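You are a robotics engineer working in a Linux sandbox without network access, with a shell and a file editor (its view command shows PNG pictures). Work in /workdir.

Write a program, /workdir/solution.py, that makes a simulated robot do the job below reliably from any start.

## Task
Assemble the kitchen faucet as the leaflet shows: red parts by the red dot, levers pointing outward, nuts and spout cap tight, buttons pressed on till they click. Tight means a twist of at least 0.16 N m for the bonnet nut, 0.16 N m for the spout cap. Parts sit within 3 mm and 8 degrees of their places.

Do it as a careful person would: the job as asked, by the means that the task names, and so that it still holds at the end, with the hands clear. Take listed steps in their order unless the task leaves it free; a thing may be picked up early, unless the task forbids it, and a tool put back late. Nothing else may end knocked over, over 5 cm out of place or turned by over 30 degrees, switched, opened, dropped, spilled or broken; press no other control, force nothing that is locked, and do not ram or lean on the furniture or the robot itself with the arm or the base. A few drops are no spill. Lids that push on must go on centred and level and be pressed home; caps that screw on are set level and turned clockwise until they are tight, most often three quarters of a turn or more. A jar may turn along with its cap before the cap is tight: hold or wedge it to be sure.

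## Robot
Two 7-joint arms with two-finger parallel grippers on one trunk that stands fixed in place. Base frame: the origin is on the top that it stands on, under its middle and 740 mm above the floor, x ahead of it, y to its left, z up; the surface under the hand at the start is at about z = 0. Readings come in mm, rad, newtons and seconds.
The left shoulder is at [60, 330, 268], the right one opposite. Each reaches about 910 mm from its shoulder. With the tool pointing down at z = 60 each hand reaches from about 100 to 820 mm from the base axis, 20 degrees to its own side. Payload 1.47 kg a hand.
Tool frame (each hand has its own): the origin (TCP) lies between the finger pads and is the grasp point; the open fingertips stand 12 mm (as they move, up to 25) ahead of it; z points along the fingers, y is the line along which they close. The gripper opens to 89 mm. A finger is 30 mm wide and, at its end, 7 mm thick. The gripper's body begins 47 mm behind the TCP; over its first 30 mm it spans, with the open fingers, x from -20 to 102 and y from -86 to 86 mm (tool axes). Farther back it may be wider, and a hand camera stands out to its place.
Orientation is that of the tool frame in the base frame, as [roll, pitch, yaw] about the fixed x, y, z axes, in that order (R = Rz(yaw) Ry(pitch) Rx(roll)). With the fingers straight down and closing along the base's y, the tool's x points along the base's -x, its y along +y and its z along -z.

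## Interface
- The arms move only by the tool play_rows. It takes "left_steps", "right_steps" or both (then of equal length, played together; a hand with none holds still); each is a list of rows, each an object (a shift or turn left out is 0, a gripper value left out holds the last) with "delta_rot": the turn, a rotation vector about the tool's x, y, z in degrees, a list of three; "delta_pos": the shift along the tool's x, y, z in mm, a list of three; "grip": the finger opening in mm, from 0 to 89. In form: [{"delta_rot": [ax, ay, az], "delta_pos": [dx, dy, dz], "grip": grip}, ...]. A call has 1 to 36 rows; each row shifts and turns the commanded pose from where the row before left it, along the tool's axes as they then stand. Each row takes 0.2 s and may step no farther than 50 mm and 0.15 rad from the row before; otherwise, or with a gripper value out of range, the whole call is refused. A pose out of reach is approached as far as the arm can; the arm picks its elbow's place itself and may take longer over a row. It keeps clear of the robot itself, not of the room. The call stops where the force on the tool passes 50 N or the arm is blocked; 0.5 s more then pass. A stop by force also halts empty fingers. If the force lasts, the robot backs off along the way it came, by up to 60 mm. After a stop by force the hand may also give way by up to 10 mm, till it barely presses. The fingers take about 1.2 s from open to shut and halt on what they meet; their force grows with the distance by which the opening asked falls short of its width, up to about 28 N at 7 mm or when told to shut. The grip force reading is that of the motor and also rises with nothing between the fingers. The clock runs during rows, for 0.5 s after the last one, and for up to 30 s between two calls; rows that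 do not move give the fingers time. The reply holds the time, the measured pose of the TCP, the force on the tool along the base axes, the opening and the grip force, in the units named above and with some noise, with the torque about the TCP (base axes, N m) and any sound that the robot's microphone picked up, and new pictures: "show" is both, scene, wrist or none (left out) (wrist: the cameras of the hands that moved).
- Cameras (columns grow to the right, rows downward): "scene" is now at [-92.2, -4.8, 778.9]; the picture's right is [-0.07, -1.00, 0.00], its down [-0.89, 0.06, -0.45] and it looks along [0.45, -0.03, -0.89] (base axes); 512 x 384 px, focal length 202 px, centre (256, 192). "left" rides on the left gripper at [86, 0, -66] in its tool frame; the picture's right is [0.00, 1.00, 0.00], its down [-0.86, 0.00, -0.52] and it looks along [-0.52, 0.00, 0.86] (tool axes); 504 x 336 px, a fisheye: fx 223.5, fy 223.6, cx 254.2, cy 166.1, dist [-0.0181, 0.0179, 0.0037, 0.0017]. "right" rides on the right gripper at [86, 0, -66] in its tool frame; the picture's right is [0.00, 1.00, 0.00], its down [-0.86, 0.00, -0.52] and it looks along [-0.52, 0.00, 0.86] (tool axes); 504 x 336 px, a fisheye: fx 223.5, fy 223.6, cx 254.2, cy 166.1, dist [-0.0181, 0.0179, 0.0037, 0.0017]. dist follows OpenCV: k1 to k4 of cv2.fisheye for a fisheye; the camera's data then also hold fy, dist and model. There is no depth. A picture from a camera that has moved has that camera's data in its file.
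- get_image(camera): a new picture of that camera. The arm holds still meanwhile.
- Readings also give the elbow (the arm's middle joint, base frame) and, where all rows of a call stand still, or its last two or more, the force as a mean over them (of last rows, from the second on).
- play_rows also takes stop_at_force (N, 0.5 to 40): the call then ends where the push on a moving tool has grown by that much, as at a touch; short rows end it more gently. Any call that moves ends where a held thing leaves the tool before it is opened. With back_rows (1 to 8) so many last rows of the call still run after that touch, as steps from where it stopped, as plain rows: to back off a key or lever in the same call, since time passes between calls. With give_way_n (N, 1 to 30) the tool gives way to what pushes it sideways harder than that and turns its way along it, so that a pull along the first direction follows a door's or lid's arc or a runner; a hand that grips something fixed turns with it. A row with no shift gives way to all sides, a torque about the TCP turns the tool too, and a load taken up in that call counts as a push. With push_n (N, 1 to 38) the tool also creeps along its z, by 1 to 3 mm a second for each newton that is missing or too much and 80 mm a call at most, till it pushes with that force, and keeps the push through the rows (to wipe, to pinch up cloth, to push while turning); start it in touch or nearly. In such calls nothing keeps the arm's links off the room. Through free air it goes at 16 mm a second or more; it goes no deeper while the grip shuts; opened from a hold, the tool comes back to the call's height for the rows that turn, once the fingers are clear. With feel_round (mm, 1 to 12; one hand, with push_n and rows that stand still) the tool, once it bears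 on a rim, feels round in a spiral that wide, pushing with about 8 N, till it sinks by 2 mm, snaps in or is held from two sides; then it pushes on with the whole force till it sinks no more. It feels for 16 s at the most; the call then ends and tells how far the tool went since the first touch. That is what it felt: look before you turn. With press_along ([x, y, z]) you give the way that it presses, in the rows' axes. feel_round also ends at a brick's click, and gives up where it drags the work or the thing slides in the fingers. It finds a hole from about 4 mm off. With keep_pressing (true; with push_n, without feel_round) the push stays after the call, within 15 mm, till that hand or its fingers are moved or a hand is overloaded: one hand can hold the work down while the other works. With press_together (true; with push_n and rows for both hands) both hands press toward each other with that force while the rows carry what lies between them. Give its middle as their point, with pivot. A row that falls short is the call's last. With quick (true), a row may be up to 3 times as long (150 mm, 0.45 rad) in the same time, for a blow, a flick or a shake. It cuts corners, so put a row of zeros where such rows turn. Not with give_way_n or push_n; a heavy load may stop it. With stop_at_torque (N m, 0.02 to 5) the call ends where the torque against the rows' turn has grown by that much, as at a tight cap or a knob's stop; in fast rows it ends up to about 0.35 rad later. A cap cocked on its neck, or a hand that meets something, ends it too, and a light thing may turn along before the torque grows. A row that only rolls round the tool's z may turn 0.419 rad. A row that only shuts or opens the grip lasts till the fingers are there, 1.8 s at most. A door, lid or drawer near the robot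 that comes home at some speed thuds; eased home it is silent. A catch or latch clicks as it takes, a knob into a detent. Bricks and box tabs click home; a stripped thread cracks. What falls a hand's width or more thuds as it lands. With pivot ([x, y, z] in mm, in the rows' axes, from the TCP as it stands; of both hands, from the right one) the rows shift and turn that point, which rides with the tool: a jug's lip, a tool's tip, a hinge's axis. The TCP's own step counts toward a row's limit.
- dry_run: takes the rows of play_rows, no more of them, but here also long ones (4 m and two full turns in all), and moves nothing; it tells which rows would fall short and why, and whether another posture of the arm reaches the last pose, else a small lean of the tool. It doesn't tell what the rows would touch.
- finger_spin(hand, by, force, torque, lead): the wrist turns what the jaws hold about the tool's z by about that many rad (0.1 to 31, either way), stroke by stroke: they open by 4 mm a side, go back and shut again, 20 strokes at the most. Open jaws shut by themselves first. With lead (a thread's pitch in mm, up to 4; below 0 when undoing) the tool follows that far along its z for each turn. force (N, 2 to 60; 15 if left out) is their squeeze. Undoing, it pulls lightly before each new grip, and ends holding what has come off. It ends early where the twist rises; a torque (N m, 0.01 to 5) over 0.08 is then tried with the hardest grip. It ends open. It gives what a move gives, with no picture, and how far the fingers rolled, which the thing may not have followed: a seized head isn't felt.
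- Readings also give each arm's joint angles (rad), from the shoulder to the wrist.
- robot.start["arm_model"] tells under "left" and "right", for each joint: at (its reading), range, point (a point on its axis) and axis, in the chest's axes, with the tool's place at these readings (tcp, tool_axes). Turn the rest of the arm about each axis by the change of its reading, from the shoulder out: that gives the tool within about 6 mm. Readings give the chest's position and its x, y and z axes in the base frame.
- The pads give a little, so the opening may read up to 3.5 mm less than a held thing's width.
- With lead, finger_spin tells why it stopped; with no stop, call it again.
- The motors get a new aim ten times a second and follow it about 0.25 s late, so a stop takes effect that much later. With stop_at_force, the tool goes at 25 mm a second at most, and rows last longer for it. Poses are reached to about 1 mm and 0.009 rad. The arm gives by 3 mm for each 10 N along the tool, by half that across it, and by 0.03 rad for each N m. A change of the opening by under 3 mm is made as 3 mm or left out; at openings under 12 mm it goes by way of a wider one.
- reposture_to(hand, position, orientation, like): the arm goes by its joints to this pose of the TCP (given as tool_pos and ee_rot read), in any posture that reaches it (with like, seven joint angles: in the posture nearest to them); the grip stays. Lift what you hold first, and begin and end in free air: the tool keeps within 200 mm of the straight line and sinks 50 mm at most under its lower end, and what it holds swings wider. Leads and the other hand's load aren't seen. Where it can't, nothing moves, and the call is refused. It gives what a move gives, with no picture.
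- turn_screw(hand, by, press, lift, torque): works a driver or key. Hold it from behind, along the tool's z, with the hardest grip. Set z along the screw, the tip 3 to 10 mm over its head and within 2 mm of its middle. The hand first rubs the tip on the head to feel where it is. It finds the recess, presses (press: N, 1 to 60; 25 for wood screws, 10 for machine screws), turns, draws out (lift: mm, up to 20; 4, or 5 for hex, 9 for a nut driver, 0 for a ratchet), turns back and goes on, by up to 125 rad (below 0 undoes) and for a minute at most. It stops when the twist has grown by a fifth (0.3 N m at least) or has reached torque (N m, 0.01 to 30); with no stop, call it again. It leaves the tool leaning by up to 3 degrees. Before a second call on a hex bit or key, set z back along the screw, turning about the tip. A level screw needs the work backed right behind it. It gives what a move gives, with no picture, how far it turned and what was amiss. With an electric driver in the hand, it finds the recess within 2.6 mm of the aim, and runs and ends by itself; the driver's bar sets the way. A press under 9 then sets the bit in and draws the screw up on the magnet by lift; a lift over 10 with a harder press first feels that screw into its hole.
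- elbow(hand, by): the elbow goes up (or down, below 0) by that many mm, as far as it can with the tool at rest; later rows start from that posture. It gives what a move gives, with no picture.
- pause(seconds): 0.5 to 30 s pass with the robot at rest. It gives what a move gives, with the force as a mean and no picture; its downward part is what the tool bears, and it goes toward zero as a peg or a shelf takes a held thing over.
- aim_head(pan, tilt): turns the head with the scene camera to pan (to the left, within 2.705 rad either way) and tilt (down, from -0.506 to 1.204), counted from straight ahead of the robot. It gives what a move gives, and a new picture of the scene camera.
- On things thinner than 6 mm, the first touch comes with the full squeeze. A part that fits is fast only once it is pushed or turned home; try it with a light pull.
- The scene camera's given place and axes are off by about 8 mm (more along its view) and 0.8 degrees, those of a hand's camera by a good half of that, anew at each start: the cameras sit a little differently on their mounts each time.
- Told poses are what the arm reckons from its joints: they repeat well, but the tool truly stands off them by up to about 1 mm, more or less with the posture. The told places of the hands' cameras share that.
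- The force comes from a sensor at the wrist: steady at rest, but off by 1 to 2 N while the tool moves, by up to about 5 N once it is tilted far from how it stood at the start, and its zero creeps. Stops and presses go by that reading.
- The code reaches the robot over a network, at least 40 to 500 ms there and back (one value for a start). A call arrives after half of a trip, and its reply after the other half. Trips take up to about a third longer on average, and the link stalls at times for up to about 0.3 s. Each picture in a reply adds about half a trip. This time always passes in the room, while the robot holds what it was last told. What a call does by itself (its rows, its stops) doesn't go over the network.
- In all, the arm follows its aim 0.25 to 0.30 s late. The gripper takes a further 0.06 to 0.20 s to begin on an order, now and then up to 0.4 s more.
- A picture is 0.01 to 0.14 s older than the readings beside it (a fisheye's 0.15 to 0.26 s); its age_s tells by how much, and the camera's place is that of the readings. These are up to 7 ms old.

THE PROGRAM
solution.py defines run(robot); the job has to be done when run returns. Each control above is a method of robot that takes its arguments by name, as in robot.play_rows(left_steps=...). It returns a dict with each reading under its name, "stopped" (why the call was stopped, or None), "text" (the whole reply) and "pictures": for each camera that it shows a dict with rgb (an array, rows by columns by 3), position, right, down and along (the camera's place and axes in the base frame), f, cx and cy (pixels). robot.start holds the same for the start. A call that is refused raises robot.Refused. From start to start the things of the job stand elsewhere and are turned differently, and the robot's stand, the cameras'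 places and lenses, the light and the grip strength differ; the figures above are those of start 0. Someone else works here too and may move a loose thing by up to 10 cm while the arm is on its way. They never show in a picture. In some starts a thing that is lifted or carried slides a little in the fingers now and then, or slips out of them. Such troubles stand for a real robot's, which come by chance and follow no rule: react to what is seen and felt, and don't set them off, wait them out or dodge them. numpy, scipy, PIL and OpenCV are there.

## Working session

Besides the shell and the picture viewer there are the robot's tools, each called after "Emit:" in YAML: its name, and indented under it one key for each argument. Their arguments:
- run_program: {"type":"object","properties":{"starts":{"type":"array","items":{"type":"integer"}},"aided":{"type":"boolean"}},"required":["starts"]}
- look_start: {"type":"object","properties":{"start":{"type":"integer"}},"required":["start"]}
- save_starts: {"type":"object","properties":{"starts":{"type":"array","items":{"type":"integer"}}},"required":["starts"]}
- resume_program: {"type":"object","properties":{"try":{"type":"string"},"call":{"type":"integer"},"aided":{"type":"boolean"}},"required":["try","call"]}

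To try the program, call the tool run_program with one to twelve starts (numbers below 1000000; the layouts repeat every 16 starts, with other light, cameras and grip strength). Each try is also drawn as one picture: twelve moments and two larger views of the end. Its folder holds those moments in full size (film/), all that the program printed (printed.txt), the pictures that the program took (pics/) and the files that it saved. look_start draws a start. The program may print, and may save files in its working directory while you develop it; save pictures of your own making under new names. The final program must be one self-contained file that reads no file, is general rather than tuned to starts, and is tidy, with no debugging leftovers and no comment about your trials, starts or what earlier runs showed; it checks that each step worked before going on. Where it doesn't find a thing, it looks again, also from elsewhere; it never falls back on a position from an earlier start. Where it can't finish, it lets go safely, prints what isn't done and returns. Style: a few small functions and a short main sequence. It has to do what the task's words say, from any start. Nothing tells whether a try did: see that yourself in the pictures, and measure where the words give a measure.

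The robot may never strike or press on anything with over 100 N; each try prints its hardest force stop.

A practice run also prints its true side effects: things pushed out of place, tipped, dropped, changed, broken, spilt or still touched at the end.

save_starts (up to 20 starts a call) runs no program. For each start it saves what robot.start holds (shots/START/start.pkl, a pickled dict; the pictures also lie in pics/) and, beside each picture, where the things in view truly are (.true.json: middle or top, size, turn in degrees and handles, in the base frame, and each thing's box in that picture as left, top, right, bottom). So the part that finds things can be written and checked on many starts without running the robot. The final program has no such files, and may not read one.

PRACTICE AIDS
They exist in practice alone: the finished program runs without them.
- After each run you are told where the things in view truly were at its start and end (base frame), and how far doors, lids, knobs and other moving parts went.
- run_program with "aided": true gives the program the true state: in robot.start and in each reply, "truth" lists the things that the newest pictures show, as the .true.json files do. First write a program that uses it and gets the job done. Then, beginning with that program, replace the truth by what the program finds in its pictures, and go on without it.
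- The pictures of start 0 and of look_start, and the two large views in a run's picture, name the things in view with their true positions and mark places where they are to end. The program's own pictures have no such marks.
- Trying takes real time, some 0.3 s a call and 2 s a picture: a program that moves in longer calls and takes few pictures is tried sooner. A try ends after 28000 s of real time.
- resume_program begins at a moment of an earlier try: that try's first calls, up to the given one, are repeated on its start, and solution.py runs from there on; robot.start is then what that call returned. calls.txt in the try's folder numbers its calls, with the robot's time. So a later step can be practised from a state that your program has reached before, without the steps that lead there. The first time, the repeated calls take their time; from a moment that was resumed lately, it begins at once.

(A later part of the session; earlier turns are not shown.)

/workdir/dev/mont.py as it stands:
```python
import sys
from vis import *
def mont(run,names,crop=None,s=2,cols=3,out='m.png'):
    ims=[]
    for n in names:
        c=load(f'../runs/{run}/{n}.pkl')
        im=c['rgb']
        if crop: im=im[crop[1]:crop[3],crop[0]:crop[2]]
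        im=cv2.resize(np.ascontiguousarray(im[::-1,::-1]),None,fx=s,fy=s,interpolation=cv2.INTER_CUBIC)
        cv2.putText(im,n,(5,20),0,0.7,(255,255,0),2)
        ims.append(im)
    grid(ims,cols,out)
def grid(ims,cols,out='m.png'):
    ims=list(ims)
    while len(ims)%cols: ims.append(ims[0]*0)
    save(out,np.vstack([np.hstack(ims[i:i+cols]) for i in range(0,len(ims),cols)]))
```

View /workdir/dev/m.png

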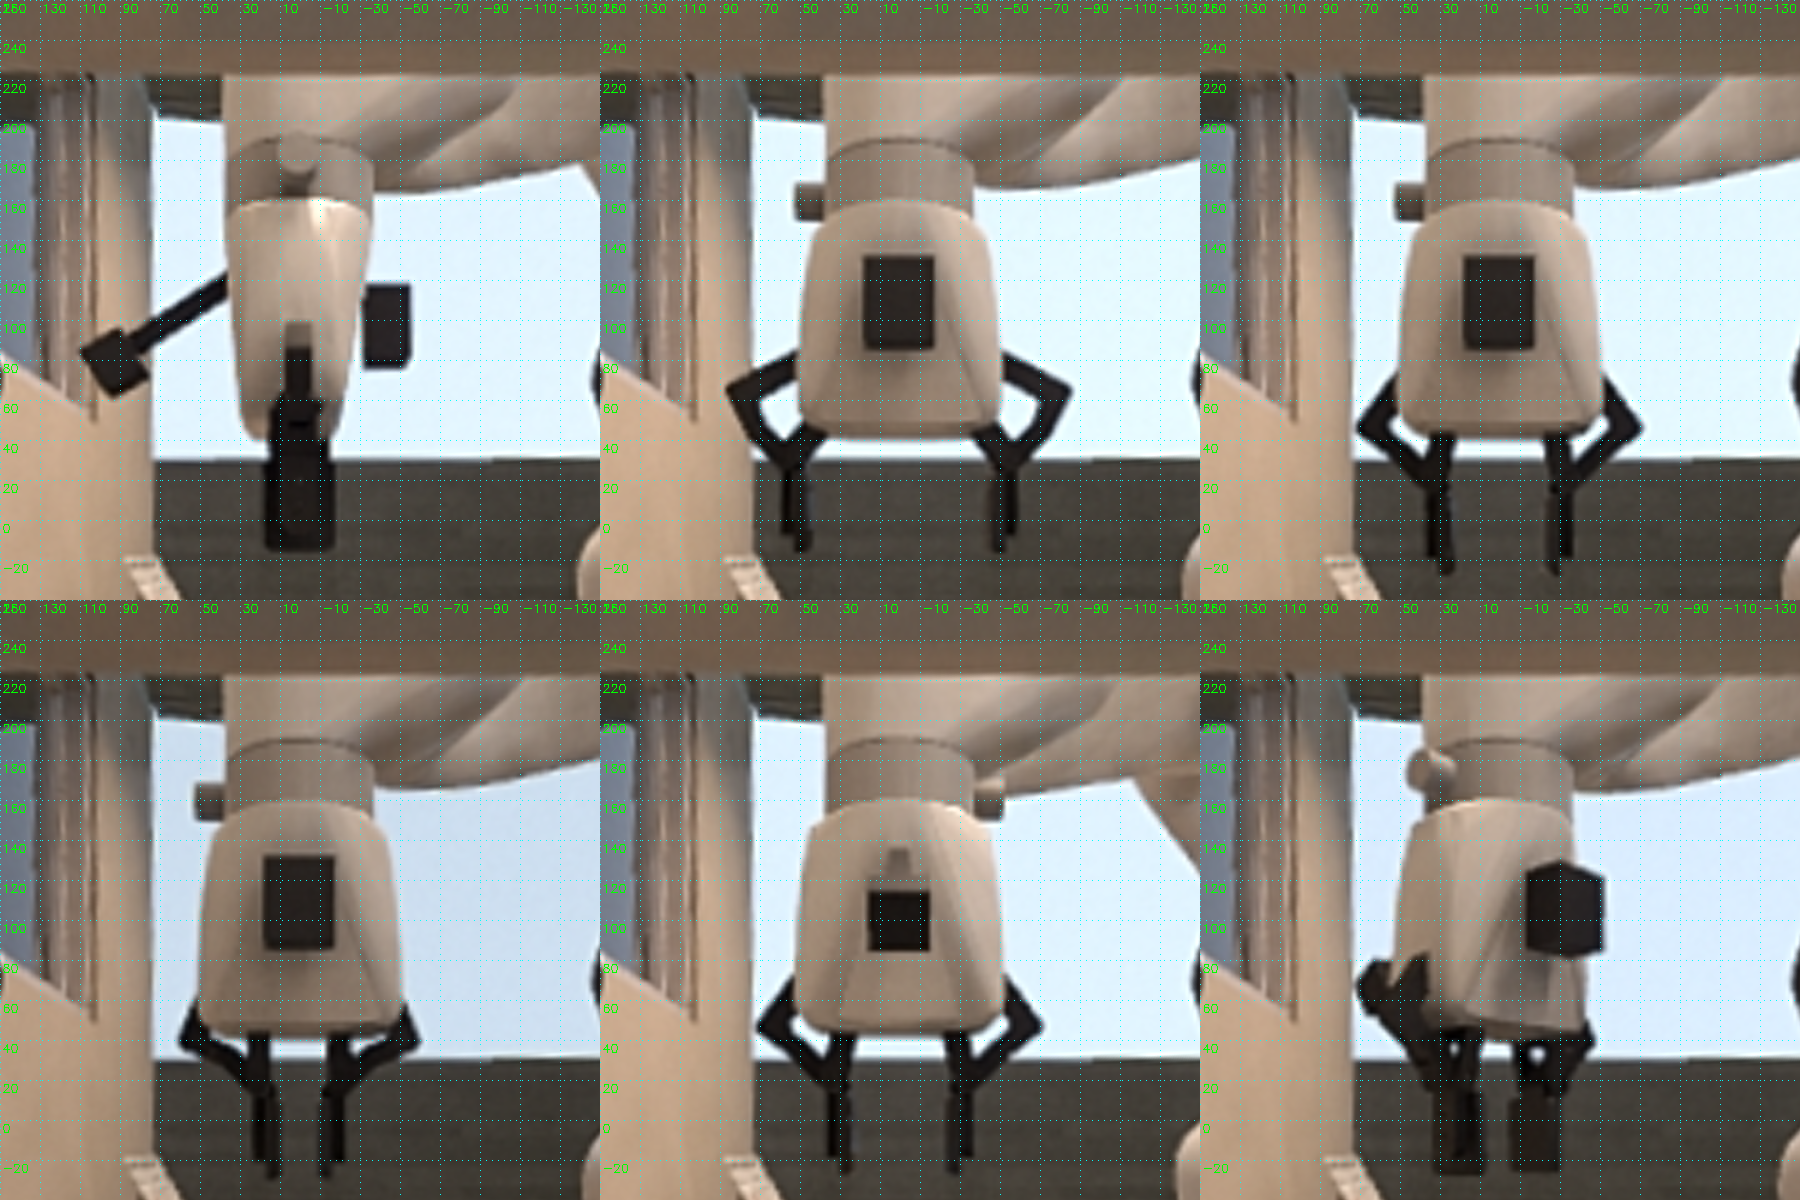

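```bash
cd /workdir; ls; ls dev; cat dev/p1_geo.py
```

```text
dev
pics
runs
shots
solution.py
start0
M0.pkl
ba.py
base.py
core0.py
data.py
e1.py
e2.py
e3.py
e4.py
e5.py
e6.py
g1.py
lay.py
m.png
m2.png
m3.png
mont.py
p1_geo.py
p2_view.py
t1.py
t2.py
t3.py
tools.py
vis.py
import cv2
import numpy as np
from scipy.optimize import least_squares
from scipy.spatial.transform import Rotation

# ---------------------------------------------------------------- poses (4 x 4, mm and degrees)


def shift(x=0.0, y=0.0, z=0.0):
    T = np.eye(4)
    T[:3, 3] = x, y, z
    return T


def twist(v):
    """Poses from [shift, rotation vector] in the last axis of v."""
    v = np.asarray(v, float)
    T = np.zeros(v.shape[:-1] + (4, 4))
    T[..., :3, :3] = Rotation.from_rotvec(v[..., 3:], degrees=True).as_matrix()
    T[..., :3, 3], T[..., 3, 3] = v[..., :3], 1
    return T


def turn(x=0.0, y=0.0, z=0.0):
    return twist([0, 0, 0, x, y, z])


def untwist(T):
    return np.r_[T[:3, 3], Rotation.from_matrix(T[:3, :3]).as_rotvec(degrees=True)]


def apply(T, points):
    return points @ np.swapaxes(T[..., :3, :3], -1, -2) + T[..., None, :3, 3]


def unit(v):
    return v / (np.linalg.norm(v, axis=-1, keepdims=True) + 1e-9)


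def heading(v):
    return np.degrees(np.arctan2(v[1], v[0]))


inv, norm = np.linalg.inv, np.linalg.norm

# ---------------------------------------------------------------- shapes


def loft(colour, profile, sides=0, stretch=1.0, slot=0.0, at=np.eye(4)):
    """A surface through rings of (radius, height): round, with flats, or drawn out along y."""
    a = np.radians(np.arange(24) * 15 + (0 if sides else 7.5))
    reach = 1 / np.cos((a + np.pi / sides) % (2 * np.pi / sides) - np.pi / sides) if sides else 1
    x, y = reach * np.cos(a), reach * np.sin(a)
    rings = [np.c_[r * x, r * y * stretch + slot * np.sign(y), np.full(24, z)] for r, z in profile]
    rings = apply(at, np.array(rings))
    return colour, rings[:, 3::6] if sides == 4 else rings[:, 2::4] if sides == 6 else rings


def rod(colour, radius, z0, z1, **form):
    return loft(colour, [(0, z0), (radius, z0), (radius, z1), (0, z1)], **form)


def box(colour, x0, x1, y0, y1, z0, z1, at=np.eye(4)):
    middle = at @ shift((x0 + x1) / 2, (y0 + y1) / 2)
    return rod(colour, (x1 - x0) / 2, z0, z1, sides=4, stretch=(y1 - y0) / (x1 - x0), at=middle)


def edge_samples(rings, spacing):
    """Points along a loft's edges, each with its direction and the normals of both faces."""
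    ahead = np.roll(rings, -1, 1)
    normal = unit(np.cross(ahead[:-1] - rings[1:], ahead[1:] - rings[:-1]))
    padded = np.concatenate([normal[:1], normal, normal[-1:]])
    hoops = np.stack([rings, ahead, padded[:-1], padded[1:]], 2)
    ribs = np.stack([rings[:-1], rings[1:], normal, np.roll(normal, 1, 1)], 2)
    for a, b, left, right in np.concatenate([hoops, ribs]).reshape(-1, 4, 3):
        count = int(np.ceil(norm(b - a) / spacing - 0.05)) if left @ right < 0.9999 else 0
        for f in (np.arange(count) + 0.5) / max(count, 1):
            yield a + f * (b - a), unit(b - a), left, right


class Shape:
    """A thing's surface, as coloured triangles and as the edges that a camera may see."""

    def __init__(self, *lofts, spacing=2.0):
        faces, colours = [], []
        for colour, rings in lofts:
            ahead = np.roll(rings, -1, 1)
            for corners in (rings[:-1], ahead[:-1], ahead[1:]), (rings[:-1], ahead[1:], rings[1:]):
                faces += list(np.stack(corners, 2).reshape(-1, 3, 3))
            colours += [colour] * (len(faces) - len(colours))
        faces = np.array(faces)
        area = norm(np.cross(faces[:, 1] - faces[:, 0], faces[:, 2] - faces[:, 0]), axis=1) / 2
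        self.faces, self.colours, self.area = faces[area > 0.01], np.array(colours)[area > 0.01], area[area > 0.01]
        self.edges = np.array([e for _, rings in lofts for e in edge_samples(rings, spacing)])

    def outline(self, eye, others=()):
        """The silhouette and crease points seen from eye, with their directions."""
        point, _, left, right = self.edges.transpose(1, 0, 2)
        a, b = ((eye - point) * left).sum(1) > 0, ((eye - point) * right).sum(1) > 0
        edges = self.edges[(a != b) | (a & ((left * right).sum(1) < 0.6))]
        lifted = edges[:, 0] + 0.15 * unit(edges[:, 2] + edges[:, 3])
        return edges[~hidden(eye, lifted, np.concatenate([self.faces, *others]))][:, :2]


def hidden(eye, points, faces):
    """Which points lie behind one of the triangles."""
    a, b, c = (faces - eye).transpose(1, 0, 2)
    volume = (a * np.cross(b, c)).sum(1)
    a, b, c, volume = (v[volume < -1e-6] for v in (a, b, c, volume))
    u, v, w = ((points - eye) @ (n / volume[:, None]).T for n in (np.cross(b, c), np.cross(c, a), np.cross(a, b)))
    return ((u >= 0) & (v >= 0) & (w >= 0) & (u + v + w > 1.001)).any(1)
```

```bash
cd /workdir; cat dev/p2_view.py; cat dev/tools.py; cat dev/data.py
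```

```text
# ---------------------------------------------------------------- pictures

MOUNT = shift(86.4, 0, -66.4) @ turn(y=-31.13) @ turn(z=90)


def fingertip(gap):
    """How far the fingertips stand ahead of the tool's origin."""
    return np.sqrt(55 ** 2 - ((gap - 18) / 2) ** 2) - 29.7


def finger_faces(gap):
    """Triangles that enclose what the hand camera sees of its own gripper, in the tool frame."""
    y, tip = gap / 2, fingertip(gap)
    side = [box('', -16, 16, y - 0.7, y + 9, tip - 45, tip + 1), box('', -17, 17, y, y + 30, tip - 70, tip - 36)]
    side = np.concatenate([Shape(b, spacing=1e4).faces for b in side])
    return np.concatenate([side, apply(turn(z=180), side)])


class View:
    """A picture from a hand camera; mount is that camera's own correction, shared by its views."""

    def __init__(self, picture, mount, gap):
        self.picture, self.mount, self.told = picture, mount, np.eye(4)
        self.told[:3] = np.transpose([picture[k] for k in ('right', 'down', 'along', 'position')])
        self.tool = self.told @ inv(MOUNT)
        self.fingers = apply(self.tool, finger_faces(gap))
        self.rgb = cv2.GaussianBlur(np.float32(picture['rgb']), (0, 0), 0.7)
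        level = 32 * (cv2.GaussianBlur(self.rgb.mean(2), (0, 0), 4)[..., None] + 40)
        gx, gy = cv2.Scharr(self.rgb, -1, 1, 0) / level, cv2.Scharr(self.rgb, -1, 0, 1) / level
        self.slope = np.dstack([gx, gy])
        grain = np.dstack([(gx * gx - gy * gy).mean(2), 2 * (gx * gy).mean(2)])
        self.grain = grain / (norm(grain, axis=2, keepdims=True) + 0.025 ** 2)

    @property
    def camera(self):
        return self.told @ self.mount

    def pixels(self, points):
        """Where points given in the camera's frame show in the picture."""
        p = self.picture
        r = norm(points[..., :2], axis=-1) + 1e-9
        a = np.arctan2(r, points[..., 2])
        a = a * np.polyval([*p['dist'][::-1], 1], a * a)
        return points[..., :2] * (a / r)[..., None] * [p['f'], p['fy']] + [p['cx'], p['cy']]

    def project(self, T, points):
        return self.pixels(apply(inv(self.camera) @ T, points))

    def covers(self, uv):
        u, v = uv[..., 0] - self.picture['cx'], uv[..., 1] - self.picture['cy']
        return (np.hypot(u, v) < 243) & (v > -162) & (v < 128)

    def outline(self, shape, T, others=()):
        """The edge points of shape at T that this picture should show, with their directions."""
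        back = inv(T)
        edges = shape.outline((back @ self.camera)[:3, 3], [apply(back, f) for f in (self.fingers, *others)])
        return edges[self.covers(self.project(T, edges[:, 0]))]

    def trace(self, T, edges):
        """The pixels of edge points, and the unit normals of the edges there."""
        uv = self.project(T, edges[:, 0])
        along = unit(self.project(T, edges[:, 0] + edges[:, 1]) - uv)
        return uv, along[..., ::-1] * [1, -1]


def sample(image, uv):
    flat = np.float32(uv).reshape(-1, uv.shape[-2] if uv.ndim > 2 else 1, 2)
    if not flat.size:
        return np.zeros(uv.shape[:-1] + image.shape[2:])
    return cv2.remap(image, flat, None, cv2.INTER_LINEAR).reshape(uv.shape[:-1] + image.shape[2:])


def agreement(view, T, edges):
    """For each edge point and pose: 1 where the picture has an edge running the same way, -1 across."""
    uv, n = view.trace(T, edges)
    grain = sample(view.grain, uv)
    return grain[..., 0] * (n[..., 0] ** 2 - n[..., 1] ** 2) + grain[..., 1] * 2 * n[..., 0] * n[..., 1]


def nearest_edges(view, T, edges, reach):
    """For each edge point: the pixel of the picture's edge close by, its normal, and a weight."""
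    uv, n = view.trace(T, edges)
    steps = np.arange(-reach - 1, reach + 1.1, 0.5)
    slope = sample(view.slope, uv[:, None] + steps[:, None] * n[:, None])
    across = norm(slope[..., :3] * n[:, None, :1] + slope[..., 3:] * n[:, None, 1:], axis=-1)
    purity = (across / (norm(slope, axis=-1) + 1e-9))[:, 1:-1] ** 4
    before, here, after = across[:, :-2], across[:, 1:-1], across[:, 2:]
    merit = (here >= before) * (here > after) * purity * here / (here + 0.06)
    best = np.arange(len(uv)), (merit * np.exp(-(steps[1:-1] / reach) ** 2)).argmax(1)
    peak = steps[1:-1][best[1]] + np.clip((after - before) / (4 * abs(2 * here - before - after) + 1e-9), -0.25, 0.25)[best]
    return uv + peak[:, None] * n, n, merit[best]


def adjust(shape, views, pose_in, count, reaches=(4, 3, 2, 1.5), others=()):
    """Finds the count numbers x (each about 1 in size) with which shape at pose_in(x, view) fits the pictures."""
    x = np.zeros(count)
    for reach in reaches:
        edges = [view.outline(shape, pose_in(x, view), others) for view in views]
        found = [nearest_edges(view, pose_in(x, view), e, reach) for view, e in zip(views, edges)]

        def misfit(x):
            miss = [(((view.project(pose_in(x, view), e[:, 0]) - uv) * n).sum(1), weight)
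                    for view, e, (uv, n, weight) in zip(views, edges, found)]
            return np.concatenate([x] + [m * np.sqrt(w / (1 + abs(m) * 4 / reach) ** 1.5) for m, w in miss])

        x = least_squares(misfit, x, xtol=1e-3, ftol=1e-4, max_nfev=12).x
    return x


def refine(shape, T, views, spread, axes=None, **options):
    """The pose near T that fits best; spread says how far it may shift along and turn about the axes."""
    frame, free = T.copy(), np.diag(spread)[np.flatnonzero(spread)]
    frame[:3, :3] = np.eye(3) if axes is None else axes[:3, :3]

    def pose_in(x, view=None):
        return frame @ twist(x @ free) @ inv(frame) @ T

    return pose_in(adjust(shape, views, pose_in, len(free), **options))


import pickle,glob,time,sys
for f in ('p1_geo','p2_view'): exec(open(f'/workdir/dev/{f}.py').read())
np.set_printoptions(precision=2,suppress=True,linewidth=200)
def mount(x): return twist(np.r_[x[:3],np.degrees(np.array(x[3:])/100)])
M0=pickle.load(open('/workdir/dev/M0.pkl','rb'))
def LV(f,M=M0):
    r=pickle.load(open(f if f[0]=='/' else f'/workdir/runs/{f}.pkl','rb')); h,p=list(r['pictures'].items())[0]
    v=View(p,M[h],r.get(h+'_finger_gap',89)); v.hand=h; v.reply=r; return v
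def draw(v,items,size=360,zoom=None,centre=None,text='',others=()):
    pts=[v.project(T,v.outline(s,T,others)[:,0]) for s,T in items]
    allp=np.concatenate(pts) if pts else np.zeros((0,2))
    if centre is None: centre=(allp.min(0)+allp.max(0))/2 if len(allp) else np.array([252,168])
    if zoom is None: zoom=min(8,size/(np.ptp(allp,axis=0).max()+16)) if len(allp) else 1
    w,h=(size,size) if np.isscalar(size) else size
    A=np.array([[-zoom,0,w/2+zoom*centre[0]],[0,-zoom,h/2+zoom*centre[1]]])
    im=cv2.warpAffine(np.ascontiguousarray(v.picture['rgb']),A,(w,h),flags=cv2.INTER_CUBIC)
    for u in allp@A[:,:2].T+A[:,2]: cv2.circle(im,(int(u[0]*16),int(u[1]*16)),12,(0,255,0),-1,cv2.LINE_AA,4)
    cv2.putText(im,text,(3,14),0,0.45,(255,255,0),1)
    return im
def grid(ims,cols,out='/workdir/dev/m.png'):
    ims=list(ims)
    while len(ims)%cols: ims.append(ims[0]*0)
    cv2.imwrite(out,np.vstack([np.hstack(ims[i:i+cols]) for i in range(0,len(ims),cols)])[...,::-1])
def dimfit(make,d0,groups,sig=1.5,reaches=(3,2,1.5,1.2),cams=None):
    """make(d)->list of lofts; groups: list of [T,views,spread]; cams: dict hand->mount to be refined"""
    keys=list(d0); d=dict(d0); keys=[k for k in keys if not k.startswith('_')]
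    for reach in reaches:
        S=Shape(*make(d)); rows=[]
        dS=[]
        for k in keys:
            dS.append(Shape(*make({**d,k:d[k]+1e-5})).edges)
            if dS[-1].shape!=S.edges.shape: dS[-1]=Shape(*make({**d,k:d[k]-1e-5})).edges; dS[-1]=2*S.edges-dS[-1]
        D=np.array([(e[:,0]-S.edges[:,0])/1e-5 for e in dS]).reshape(len(keys),-1,3)
        from scipy.spatial import cKDTree
        tree=cKDTree(S.edges[:,:2].reshape(-1,6))
        obs=[]
        for g,(T,views,spread) in enumerate(groups):
            for v in views:
                e=v.outline(S,T); idx=tree.query(e.reshape(-1,6))[1]
                obs.append((g,v,e,D[:,idx],nearest_edges(v,T,e,reach)))
        nk=len(keys); hands=list(cams or [])
        base={h:cams[h].copy() for h in hands}
        def poses(x): return [shift(*T[:3,3])@twist(x[nk+6*g:nk+6*g+6]*np.array(s))@shift(*-T[:3,3])@T for g,(T,_,s) in enumerate(groups)]
        def f(x):
            Ts=poses(x); out=[x*0.3]
            for i,h in enumerate(hands): cams[h][:]=base[h]@twist(x[len(x)-6*i-6:len(x)-6*i]*[3,3,3,.5,.5,.5])
            for g,v,e,Dg,(uv,n,w) in obs:
                m=((v.project(Ts[g],e[:,0]+np.tensordot(x[:nk]*sig,Dg,1))-uv)*n).sum(1)
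                out.append(m*np.sqrt(w/(1+abs(m)*4/reach)**1.5))
            return np.concatenate(out)
        x=least_squares(f,np.zeros(nk+6*len(groups)+6*len(hands)),max_nfev=10).x; f(x)
        for k,dx in zip(keys,x): d[k]+=dx*sig
        for g,T in zip(groups,poses(x)): g[0]=T
    print({k:round(float(v),2) for k,v in d.items()})
    return Shape(*make(d))
from ba import *
from mont import grid
import glob
def rundir(s): return f'../runs/{"007" if s<4 else "008"}_start{s}/'
def survey(s): return [loadv(rundir(s)+f'sv_{h}{i}.pkl') for h in('right','left') for i in range(7)]
def truth(s): return [t for k,t in sorted(pickle.load(open(rundir(s)+'truth.pkl','rb')).items(),key=lambda kv:kv[0][1][1])]
def near(s,i): return [loadv(f) for f in sorted(glob.glob(rundir(s)+f'near{i}_*.pkl'))]
```

```bash
cd /workdir; cat dev/t2.py; cat dev/t3.py; cat dev/base.py; cat dev/core0.py; cat dev/e5.py
```

```text
from tools import *
def body(d):
    socks=[]
    for s in (1,-1):
        at=shift(0,s*d['pitch'])
        socks+=[loft('brass',[(d['sr']+.3,d['pz']),(d['sr'],d['pz']),(d['sr'],d['sz']),(0,d['sz'])],at=at),
                loft('dark',[(d['hx'],d['sz']),(d['hx'],d['sz']+.02),(0,d['sz']+.02)],sides=4,stretch=d['hy']/d['hx'],at=at),
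                rod('red',d['dr'],d['pz'],d['pz']+.1,at=shift(d['dx'],s*d['dy']))]
    return [box('stone',-d['a'],d['a'],-d['b'],d['b'],d['z0'],d['z1']),
      loft('steel',[(d['pr']+.3,d['z1']),(d['pr'],d['z1']),(d['pr'],d['pz']-1),(d['pr']-1,d['pz']),(0,d['pz'])],slot=d['slot']),
      loft('brass',[(d['r']+.3,d['pz']),(d['r'],d['pz']),(d['r'],d['top']),(d['ri'],d['top']),(d['ri'],d['top']-20)]),*socks]
d=dict(pitch=102,sr=13.2,pz=62.5,sz=84,hx=7.8,hy=9.85,dr=4.5,dx=-16,dy=61,a=55,b=160,z0=30,z1=48,pr=28,slot=102,r=13,ri=7.75,top=126)
if __name__=='__main__':
    V=[LV('004_start0/'+n) for n in 'cold0 cold1 cold2 post0 post1 post2 hot0 hot1'.split()]+[LV(f'005_start0/calR{i}') for i in range(7)]+[LV(f'007_start0/sv_right{i}') for i in (3,4,5)]+[LV('009_start0/cc_done')]
    G=[[shift(399.4,-49.7),V,[2,2,0,0,0,1]]]
    S=dimfit(body,d,G,reaches=(3,2,1.5,1.2),cams={'right':M0['right']}); print(untwist(G[0][0]),untwist(M0['right']))
    VL=[LV(f'007_start0/sv_left{i}') for i in (3,4,5,6)]+[LV('009_start0/'+n) for n in 'hc_done hc_over n1_over n1_held hc_held'.split()]+[LV('013_start0/'+n) for n in 'b1_done s1 ring_done b2_done'.split()]
    T=G[0][0]; sc=np.array([3,3,3,.5,.5,.5])
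    x=adjust(S,VL,lambda x,v:v.told@inv(twist(x[:6]*sc))@inv(v.told)@T@twist([x[6]*.5,x[7]*.5,0,0,0,0]),8,reaches=(6,5,4,3,2,1.5))
    M0['left'][:]=twist(x[:6]*sc); print(x[:6]*sc,x[6:]*.5)
    pickle.dump(M0,open('M0.pkl','wb'))
    grid([draw(v,[(S,T)],(600,400),1.6) for v in VL[:12]],3)
from tools import *
def VS(*names):
    out=[]
    for n in names:
        r,k=n.split('/'); out+=[LV(f) for f in sorted(glob.glob(f'/workdir/runs/{r}_start0/{k}.pkl'))]
    return out
def seen(V,p,dmax=260): return [v for v in V if norm(v.camera[:3,3]-p)<dmax and v.covers(v.project(np.eye(4),np.array([p])))[0]]
ALL=VS('004/[chpnldrbs][!e]*','004/lev*','004/bell*','007/near*','005/cart_hover','006/cart_side*')
XY=[1,1,0,0,0,0]; XYW=[1,1,0,0,0,2]
def cart(d):
    return [loft('red',[(0,0),(d['fx']-d['_ch'],0),(d['fx'],d['cz']),(d['fx'],d['z1'])],sides=4,stretch=d['fy']/d['fx']),
      rod('brass',d['fr'],d['z1'],d['z2']), loft('red',[(d['cr']+.3,d['z2']),(d['cr'],d['z2']),(d['cr'],d['z3']),(0,d['z3'])]),
      rod('brass',d['s'],d['z3'],d['z4'],sides=4),rod('brass',d['tr'],d['z4'],d['z5'])]
def nut(d): return [loft('brass',[(13.5,8),(13.5,0),(d['r'],0),(d['r'],d['h']),(d['ri'],d['h']),(d['ri'],d['h']-d['t'])][1:4]+[(0,d['h'])],sides=6),loft('dark',[(d['ri'],d['h']),(d['ri'],d['h']+.02),(0,d['h']+.02)])]
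def bell(d): return [loft('steel',[(0,0),(d['r0'],0),(d['r1'],d['z1']),(d['r2'],33),(d['r3'],38),(15,d['h']),(d['ri'],d['h']),(d['ri'],35)])]
def div(d): return [loft('white',[(0,0),(d['r0']-1.5,0),(d['r0'],2.5),(d['r0'],d['z']),(d['r'],d['z']),(d['r'],d['h']),(0,d['h'])])]
def ring(d): return [loft('white',[(d['ri'],1),(d['ri'],0),(d['r'],0),(d['r'],d['h']),(d['ri'],d['h']),(d['ri'],0),(d['r'],0)])]
def cap(d): return [loft('steel',[(0,0),(d['r'],0),(d['r'],d['z']),(12,d['z2']),(0,32)])]
def button(d): return [loft('red',[(0,0),(d['r'],0),(d['r'],d['z']),(6,d['z2']),(0,13)])]
def lever(d):
    lean=turn(y=90-d['a'])
    return [rod('steel',d['r'],0,d['h']),loft('dark',[(d['s'],d['h']),(d['s'],d['h']+.02),(0,d['h']+.02)],sides=4),
       rod('steel',d['t'],11,d['l'],sides=4,stretch=d['w']/d['t'],at=shift(0,0,d['z'])@lean)]
def spout(d):
    return [loft('steel',[(d['ri'],5),(d['ri'],0),(d['r'],0),(d['r'],d['h']),(d['ri'],d['h']),(d['ri'],5)]),
      loft('steel',[(d['tr'],19),(d['tr'],d['_l'])],at=shift(0,0,d['tz'])@turn(y=90-d['a'])),
      rod('steel',d['nr'],d['n0'],d['n1'],at=shift(d['nx'])),rod('dark',d['ar'],d['a0'],d['n0'],at=shift(d['nx']))]
def at(x,y,yaw=0): return shift(x,y)@turn(z=yaw)
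J={
 'cart':(cart,dict(fx=7.7,fy=9.6,_ch=1.5,cz=3,z1=21,z2=24,fr=12,cr=7,z3=37,s=4,z4=52,tr=3,z5=60),[(at(489,-53,-104+90),XYW,30),(at(476,135,133+90),XYW,30)],[]),
 'nut':(nut,dict(r=17,h=15,ri=7.8,t=3),[(at(299,65,24),XYW,8),(at(173,4,-149),XYW,8)],VS('006/nut_side*')),
 'bell':(bell,dict(r0=25.5,r1=24.3,z1=20,r2=23,r3=20,h=40,ri=8),[(at(268,302),XY,20),(at(506,253),XY,20)],VS('006/bell_side*')),
 'div':(div,dict(r0=6,z=17.5,r=9.5,h=27.5),[(at(419,362),XY,14)],VS('006/div_side*')),
 'ring':(ring,dict(ri=14.5,r=21.5,h=9),[(at(342,343),XY,5)],VS('006/ring_side*')),
 'cap':(cap,dict(r=20,z=27,z2=30.5),[(at(339,-264),XY,16)],VS('013/capside','013/spside*')),
 'button':(button,dict(r=10.5,z=10,z2=12.3),[(at(202,-262),XY,6),(at(178,-219),XY,6)],VS('013/butside','013/levside')),
 'lever':(lever,dict(r=13,h=16,s=4.5,t=3,w=6,l=66,z=8,a=0),[(at(186,-110,-4)@shift(-26.5),XYW,8),(at(145,-169,-169)@shift(-26.5),XYW,8)],VS('013/butside','013/levside')),
 'spout':(spout,dict(ri=14.3,r=20,h=40,tr=9.5,tz=14,a=23.3,_l=155,nr=11.5,n0=53,n1=86,nx=150,ar=10,a0=49),[(at(333,-455,54)@shift(-8.4,0,5.2)@turn(y=15),[2,2,2,3,2,2],30)],VS('013/spside*','013/capside')),
}
if __name__=='__main__':
  ims=[]
  for k in sys.argv[1:]:
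    make,d,inst,extra=J[k]
    G=[[T,seen(ALL+extra,(T@[50*(k=='spout'),0,z,1])[:3],300 if k=='spout' else 230),s] for T,s,z in inst]
    print(k,[len(g[1]) for g in G])
    S=dimfit(make,d,G,reaches=(4,3,2.5,2,1.5,1.2)); print([untwist(g[0]) for g in G])
    Vs=sorted([(v,g[0]) for g in G for v in g[1]],key=lambda a:norm(a[0].camera[:3,3]-a[1][:3,3]))
    ims+=[draw(v,[(S,T)],300,text=k) for v,T in (Vs*6)[:6]]
  grid(ims,6)
import numpy as np, cv2, pickle, time
from scipy.spatial.transform import Rotation as Rot

def rz(a): return Rot.from_euler('z',a,degrees=True).as_matrix()
def ry(a): return Rot.from_euler('y',a,degrees=True).as_matrix()
def rx(a): return Rot.from_euler('x',a,degrees=True).as_matrix()
DOWN=np.diag([-1.,1,-1])
class Bot:
    def __init__(s,robot):
        s.r=robot; s.last=robot.start; s.n=0; s.log=[]
    def pose(s,h):
        return np.array(s.last[h+'_tool_pos'],float), Rot.from_euler('xyz',s.last[h+'_ee_rot']).as_matrix()
    def call(s,name,**k):
        r=getattr(s.r,name)(**k)
        s.n+=1
        if 'left_tool_pos' in r: s.last=r
        return r
    def rows(s,h,p,R,step=40,astep=0.13,grip=None,frm=None):
        p0,R0=frm or s.pose(h)
        p=np.array(p,float)
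        if R is None: R=R0
        rv=Rot.from_matrix(R0.T@R).as_rotvec()
        n=int(max(1,np.ceil(np.linalg.norm(p-p0)/step),np.ceil(np.linalg.norm(rv)/astep)))
        out=[]
        for i in range(n):
            Ri=R0@Rot.from_rotvec(rv*i/n).as_matrix()
            row={'delta_pos':(Ri.T@(p-p0)/n).tolist(),'delta_rot':np.degrees(rv/n).tolist()}
            if grip is not None: row['grip']=grip
            out.append(row)
        return out
    def move(s,h,p,R=None,step=40,astep=0.13,grip=None,**k):
        rows=s.rows(h,p,R,step,astep,grip)
        while rows:
            part,rows=rows[:36],rows[36:]
            kk=dict(k)
            if rows: kk.pop('show',None)
            r=s.call('play_rows',**{h+'_steps':part},**kk)
            if r['stopped']: break
        return r
    def snap(s,h,tag):
        r=s.call('get_image',camera=h)
        r={**s.last,**r}
        s.keep(r,tag)
        return r
    def keep(s,r,tag):
        pickle.dump(r,open(f'{tag}.pkl','wb'))
    def grip(s,h,g,n=1):
        return s.call('play_rows',**{h+'_steps':[{'grip':g}]*n})
def brief(r,h):
    extra=[l for l in r['text'].split('\n') if not any(l.startswith(k) for k in ('left_','right_','chest','head','time_s','left joints','right joints'))]
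    return f"t={r['time_s']} p={r[h+'_tool_pos']} rot={r[h+'_ee_rot']} F={r[h+'_ft_force']} T={r[h+'_torque']} gap={r[h+'_finger_gap']} gf={r[h+'_grasp_force']} stop={r['stopped']} {extra}"
CAM=np.array([86,0,-66.]); AL=np.array([-0.517,0,0.856])
def look(b,h,target,dist,yaw,elev,tag):
    R=rz(yaw)@ry(elev-58.9)@DOWN
    cp=np.array(target,float)-R@AL*dist
    p=cp-R@CAM
    r=b.move(h,p,R,grip=89)
    if r['stopped'] or np.linalg.norm(np.array(r[h+'_tool_pos'])-p)>3: print(tag,np.round(p),brief(r,h))
    b.snap(h,tag)
def up(b,h,z=230):
    p,R=b.pose(h); p[2]=max(p[2],z); b.move(h,p,R)
SH={'left':np.array([60.,330,0]),'right':np.array([60.,-330,0])}
def polar(h,p,R):
    d=np.array(p,float)-SH[h]; az=np.degrees(np.arctan2(d[1],d[0]))
    Q=rz(-az)@R; z=Q[:,2]; ax=np.cross([0,0,-1],z); n=np.linalg.norm(ax)
    sw=ax/max(n,1e-9)*np.arctan2(n,-z[2])
    T=Rot.from_rotvec(-sw).as_matrix()@Q@DOWN
    return np.array([az,np.hypot(d[0],d[1]),d[2],sw[0],sw[1],np.degrees(np.arctan2(T[1,0],T[0,0]))%360])
def unpolar(h,q):
    return SH[h]+rz(q[0])@[q[1],0,q[2]], rz(q[0])@Rot.from_rotvec([q[3],q[4],0]).as_matrix()@rz(q[5])@DOWN
def arc(h,a,b,step=40,astep=7):
    qa,qb=polar(h,*a),polar(h,*b); d=qb-qa
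    n=int(np.ceil(max(1,np.linalg.norm([np.radians(d[0])*max(qa[1],qb[1]),d[1],d[2]])/step,(np.hypot(abs(d[0]+d[5]),np.degrees(np.hypot(d[3],d[4]))+abs(d[0])*0.3))/astep)))
    return [unpolar(h,qa+d*(i+1)/n) for i in range(n)]
def torows(a,poses,grip=None):
    out=[]
    for b in poses:
        row={'delta_pos':(a[1].T@(b[0]-a[0])).tolist(),'delta_rot':Rot.from_matrix(a[1].T@b[1]).as_rotvec(degrees=True).tolist()}
        if grip is not None: row['grip']=grip
        out.append(row); a=b
    return out
def go(b,h,p,R,grip=None,**k):
    a=b.pose(h); rows=torows(a,arc(h,a,(np.array(p,float),R)),grip)
    while rows:
        part,rows=rows[:36],rows[36:]
        r=b.call('play_rows',**{h+'_steps':part},**({} if rows else k))
        if r['stopped'] or 'out of reach' in r['text']: print('go',np.round(p),brief(r,h),r[h+'_joint angles']); break
    return r
class Arm:
    def __init__(s,robot,h):
        s.r=robot; s.h=h; s.last=robot.start; s.sync()
    def get(s,k): return np.array(s.last[f'{s.h}_{k}'],float)
    def sync(s): s.p=s.get('tool_pos'); s.R=Rot.from_euler('xyz',s.get('ee_rot')).as_matrix()
    def play(s,poses,grip=None,**k):
        while poses:
            part,poses=poses[:36],poses[36:]
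            kk=dict(k)
            if poses: kk.pop('show',None)
            s.last=s.r.play_rows(**{s.h+'_steps':torows((s.p,s.R),part,grip)},**kk)
            s.p,s.R=part[-1]
            if s.last['stopped'] or 'out of reach' in s.last['text'] or 'push_n' in k or 'give_way_n' in k:
                s.sync(); break
        return s.last
    def go(s,p,R,**k): return s.play(arc(s.h,(s.p,s.R),(np.array(p,float),R)),**k)
    def line(s,p,R=None,step=40,**k):
        p=np.array(p,float); R=s.R if R is None else R
        rv=Rot.from_matrix(s.R.T@R).as_rotvec()
        n=int(max(1,np.ceil(np.linalg.norm(p-s.p)/step),np.ceil(np.linalg.norm(rv)/0.13)))
        return s.play([(s.p+(p-s.p)*i/n,s.R@Rot.from_rotvec(rv*i/n).as_matrix()) for i in range(1,n+1)],**k)
    def z(s,z,**k): return s.line([s.p[0],s.p[1],z],**k)
    def grip(s,g,**k): return s.play([(s.p,s.R)],grip=g,**k)
    def say(s,tag): print(tag,brief(s.last,s.h))
    def keep(s,tag,name=None):
        s.play([(s.p,s.R)],show='wrist'); pickle.dump(s.last,open(tag+'.pkl','wb'))
        if name: print('   truth',[(t['centre'],t['yaw'],t['tilt']) for t in s.last.get('truth',[]) if t['name']==name])
PARK={'left':(np.array([90,700,340.]),rz(85+180)@DOWN),'right':(np.array([90,-700,340.]),rz(-85+180)@DOWN)}
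def bestyaw(h,p,yaw,period):
    d=np.array(p)-SH[h]; az=np.degrees(np.arctan2(d[1],d[0]))
    return min((yaw+period*k for k in range(-12,13)),key=lambda y:abs(y-az-180))
def pick(a,xy,z,yaw,opening,tag,zt=230):
    a.z(max(zt,a.p[2])); a.go([*xy,zt],rz(yaw)@DOWN,grip=opening)
    a.z(z+30); a.z(z,step=10,stop_at_force=8); a.grip(0); a.say(tag+' shut'); a.z(zt); a.keep(tag+'_held')
def side(a,t,tag,name=None,yaw=180,elev=25,dist=190):
    R=rz(yaw)@ry(elev-58.9)@DOWN
    a.z(230); a.go(np.array(t,float)-R@AL*dist-R@CAM+[0,0,0],R,grip=89); a.keep(tag,name); a.z(260)
POST=np.array([400,-49.7]); HOT=POST+[0,101.6]; COLD=POST-[0,101.6]
def roll(a,deg,step,dz=0,**k):
    n=int(np.ceil(abs(deg)/step))
    return a.play([(a.p+[0,0,dz*i/n],rz(-deg*i/n)@a.R) for i in range(1,n+1)],**k)
def say(a,tag): print(tag,a.last['time_s'],a.get('tool_pos'),a.get('ft_force'),a.get('torque'),a.get('finger_gap'),(a.last['stopped'] or '')[:70],[l for l in a.last['text'].split('\n') if 'sound' in l or 'went since' in l or 'heard' in l])
Arm.say=say
def put(a,xy,z0,z1,tag,name,yaw=180,opening=60,feel=None):
    a.go([*xy,max(z0,200)],rz(yaw)@DOWN); a.sync(); a.line([*xy,z0]); a.keep(tag+'_over')
    a.z(z1,step=4,stop_at_force=6); a.say(tag+' down'); a.keep(tag+'_down',name)
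    if feel and a.p[2]>feel:
        a.play([(a.p,a.R)]*3,push_n=8,feel_round=4); a.say(tag+' feel'); a.keep(tag+'_feel',name)
    if opening: a.grip(opening); a.z(230); a.keep(tag+'_done',name)
def campose(h,cam,tilt,psi=180):
    d=np.array(cam,float)-SH[h]; az=np.degrees(np.arctan2(d[1],d[0]))
    R=rz(az+psi)@ry(tilt)@DOWN
    return np.array(cam,float)-R@CAM,R
PARK={'left':([90,700,340],rz(85+180)@DOWN),'right':([90,-700,340],rz(-85+180)@DOWN)}
def run(robot):
    b=Bot(robot)
    T={}
    def note(r):
        for t in r.get('truth',[]): T[(t['name'],tuple(t['centre']))]=t
    for h in PARK:
        p,R=b.pose(h); d=p-SH[h]; az=np.degrees(np.arctan2(d[1],d[0]))
        q=polar(h,p,R)[5]; j=b.last[h+'_joint angles'][6]
        print(h,'psi',q,180+np.degrees(j)*(1 if h=='left' else -1))
        go(b,h,*PARK[h])
    for h,sg in (('right',1),('left',-1)):
        for i,(rad,az) in enumerate([(330,-55),(480,-30),(300,-5),(440,5),(480,35),(320,35),(350,62)]):
            cam=SH[h]+rz(sg*az)@[rad,0,350]
            r=go(b,h,*campose(h,cam,20),grip=89)
            note(b.snap(h,f'sv_{h}{i}'))
        go(b,h,*PARK[h])
    pickle.dump(T,open('truth.pkl','wb'))
    for h in ('right','left'):
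        for i,((name,c),t) in enumerate(sorted(T.items(),key=lambda kv:kv[0][1][1])):
            if name=='leaflet' or (c[1]>0)!=(h=='left'): continue
            c=np.array(c); d=c-SH[h]; rad=np.hypot(d[0],d[1]); az=np.degrees(np.arctan2(d[1],d[0]))
            for k,(psi,tilt) in enumerate([(180,0),(90 if h=='left' else 270,15)]):
                dist=230 if name=='swivel spout' else 190
                for lean in (0,15,30):
                    R=rz(az)@ry(lean)@rz(psi)@ry(tilt)@DOWN
                    p=c-R@AL*dist-R@CAM; p[2]=max(p[2],165)
                    if 'short' not in robot.dry_run(**{h+'_steps':torows(b.pose(h),arc(h,b.pose(h),(p,R),150,30))})['text']:
                        go(b,h,p,R); b.snap(h,f'near{i}_{k}'); break
                else: print('no view',name,c,k)
        go(b,h,*PARK[h])
```

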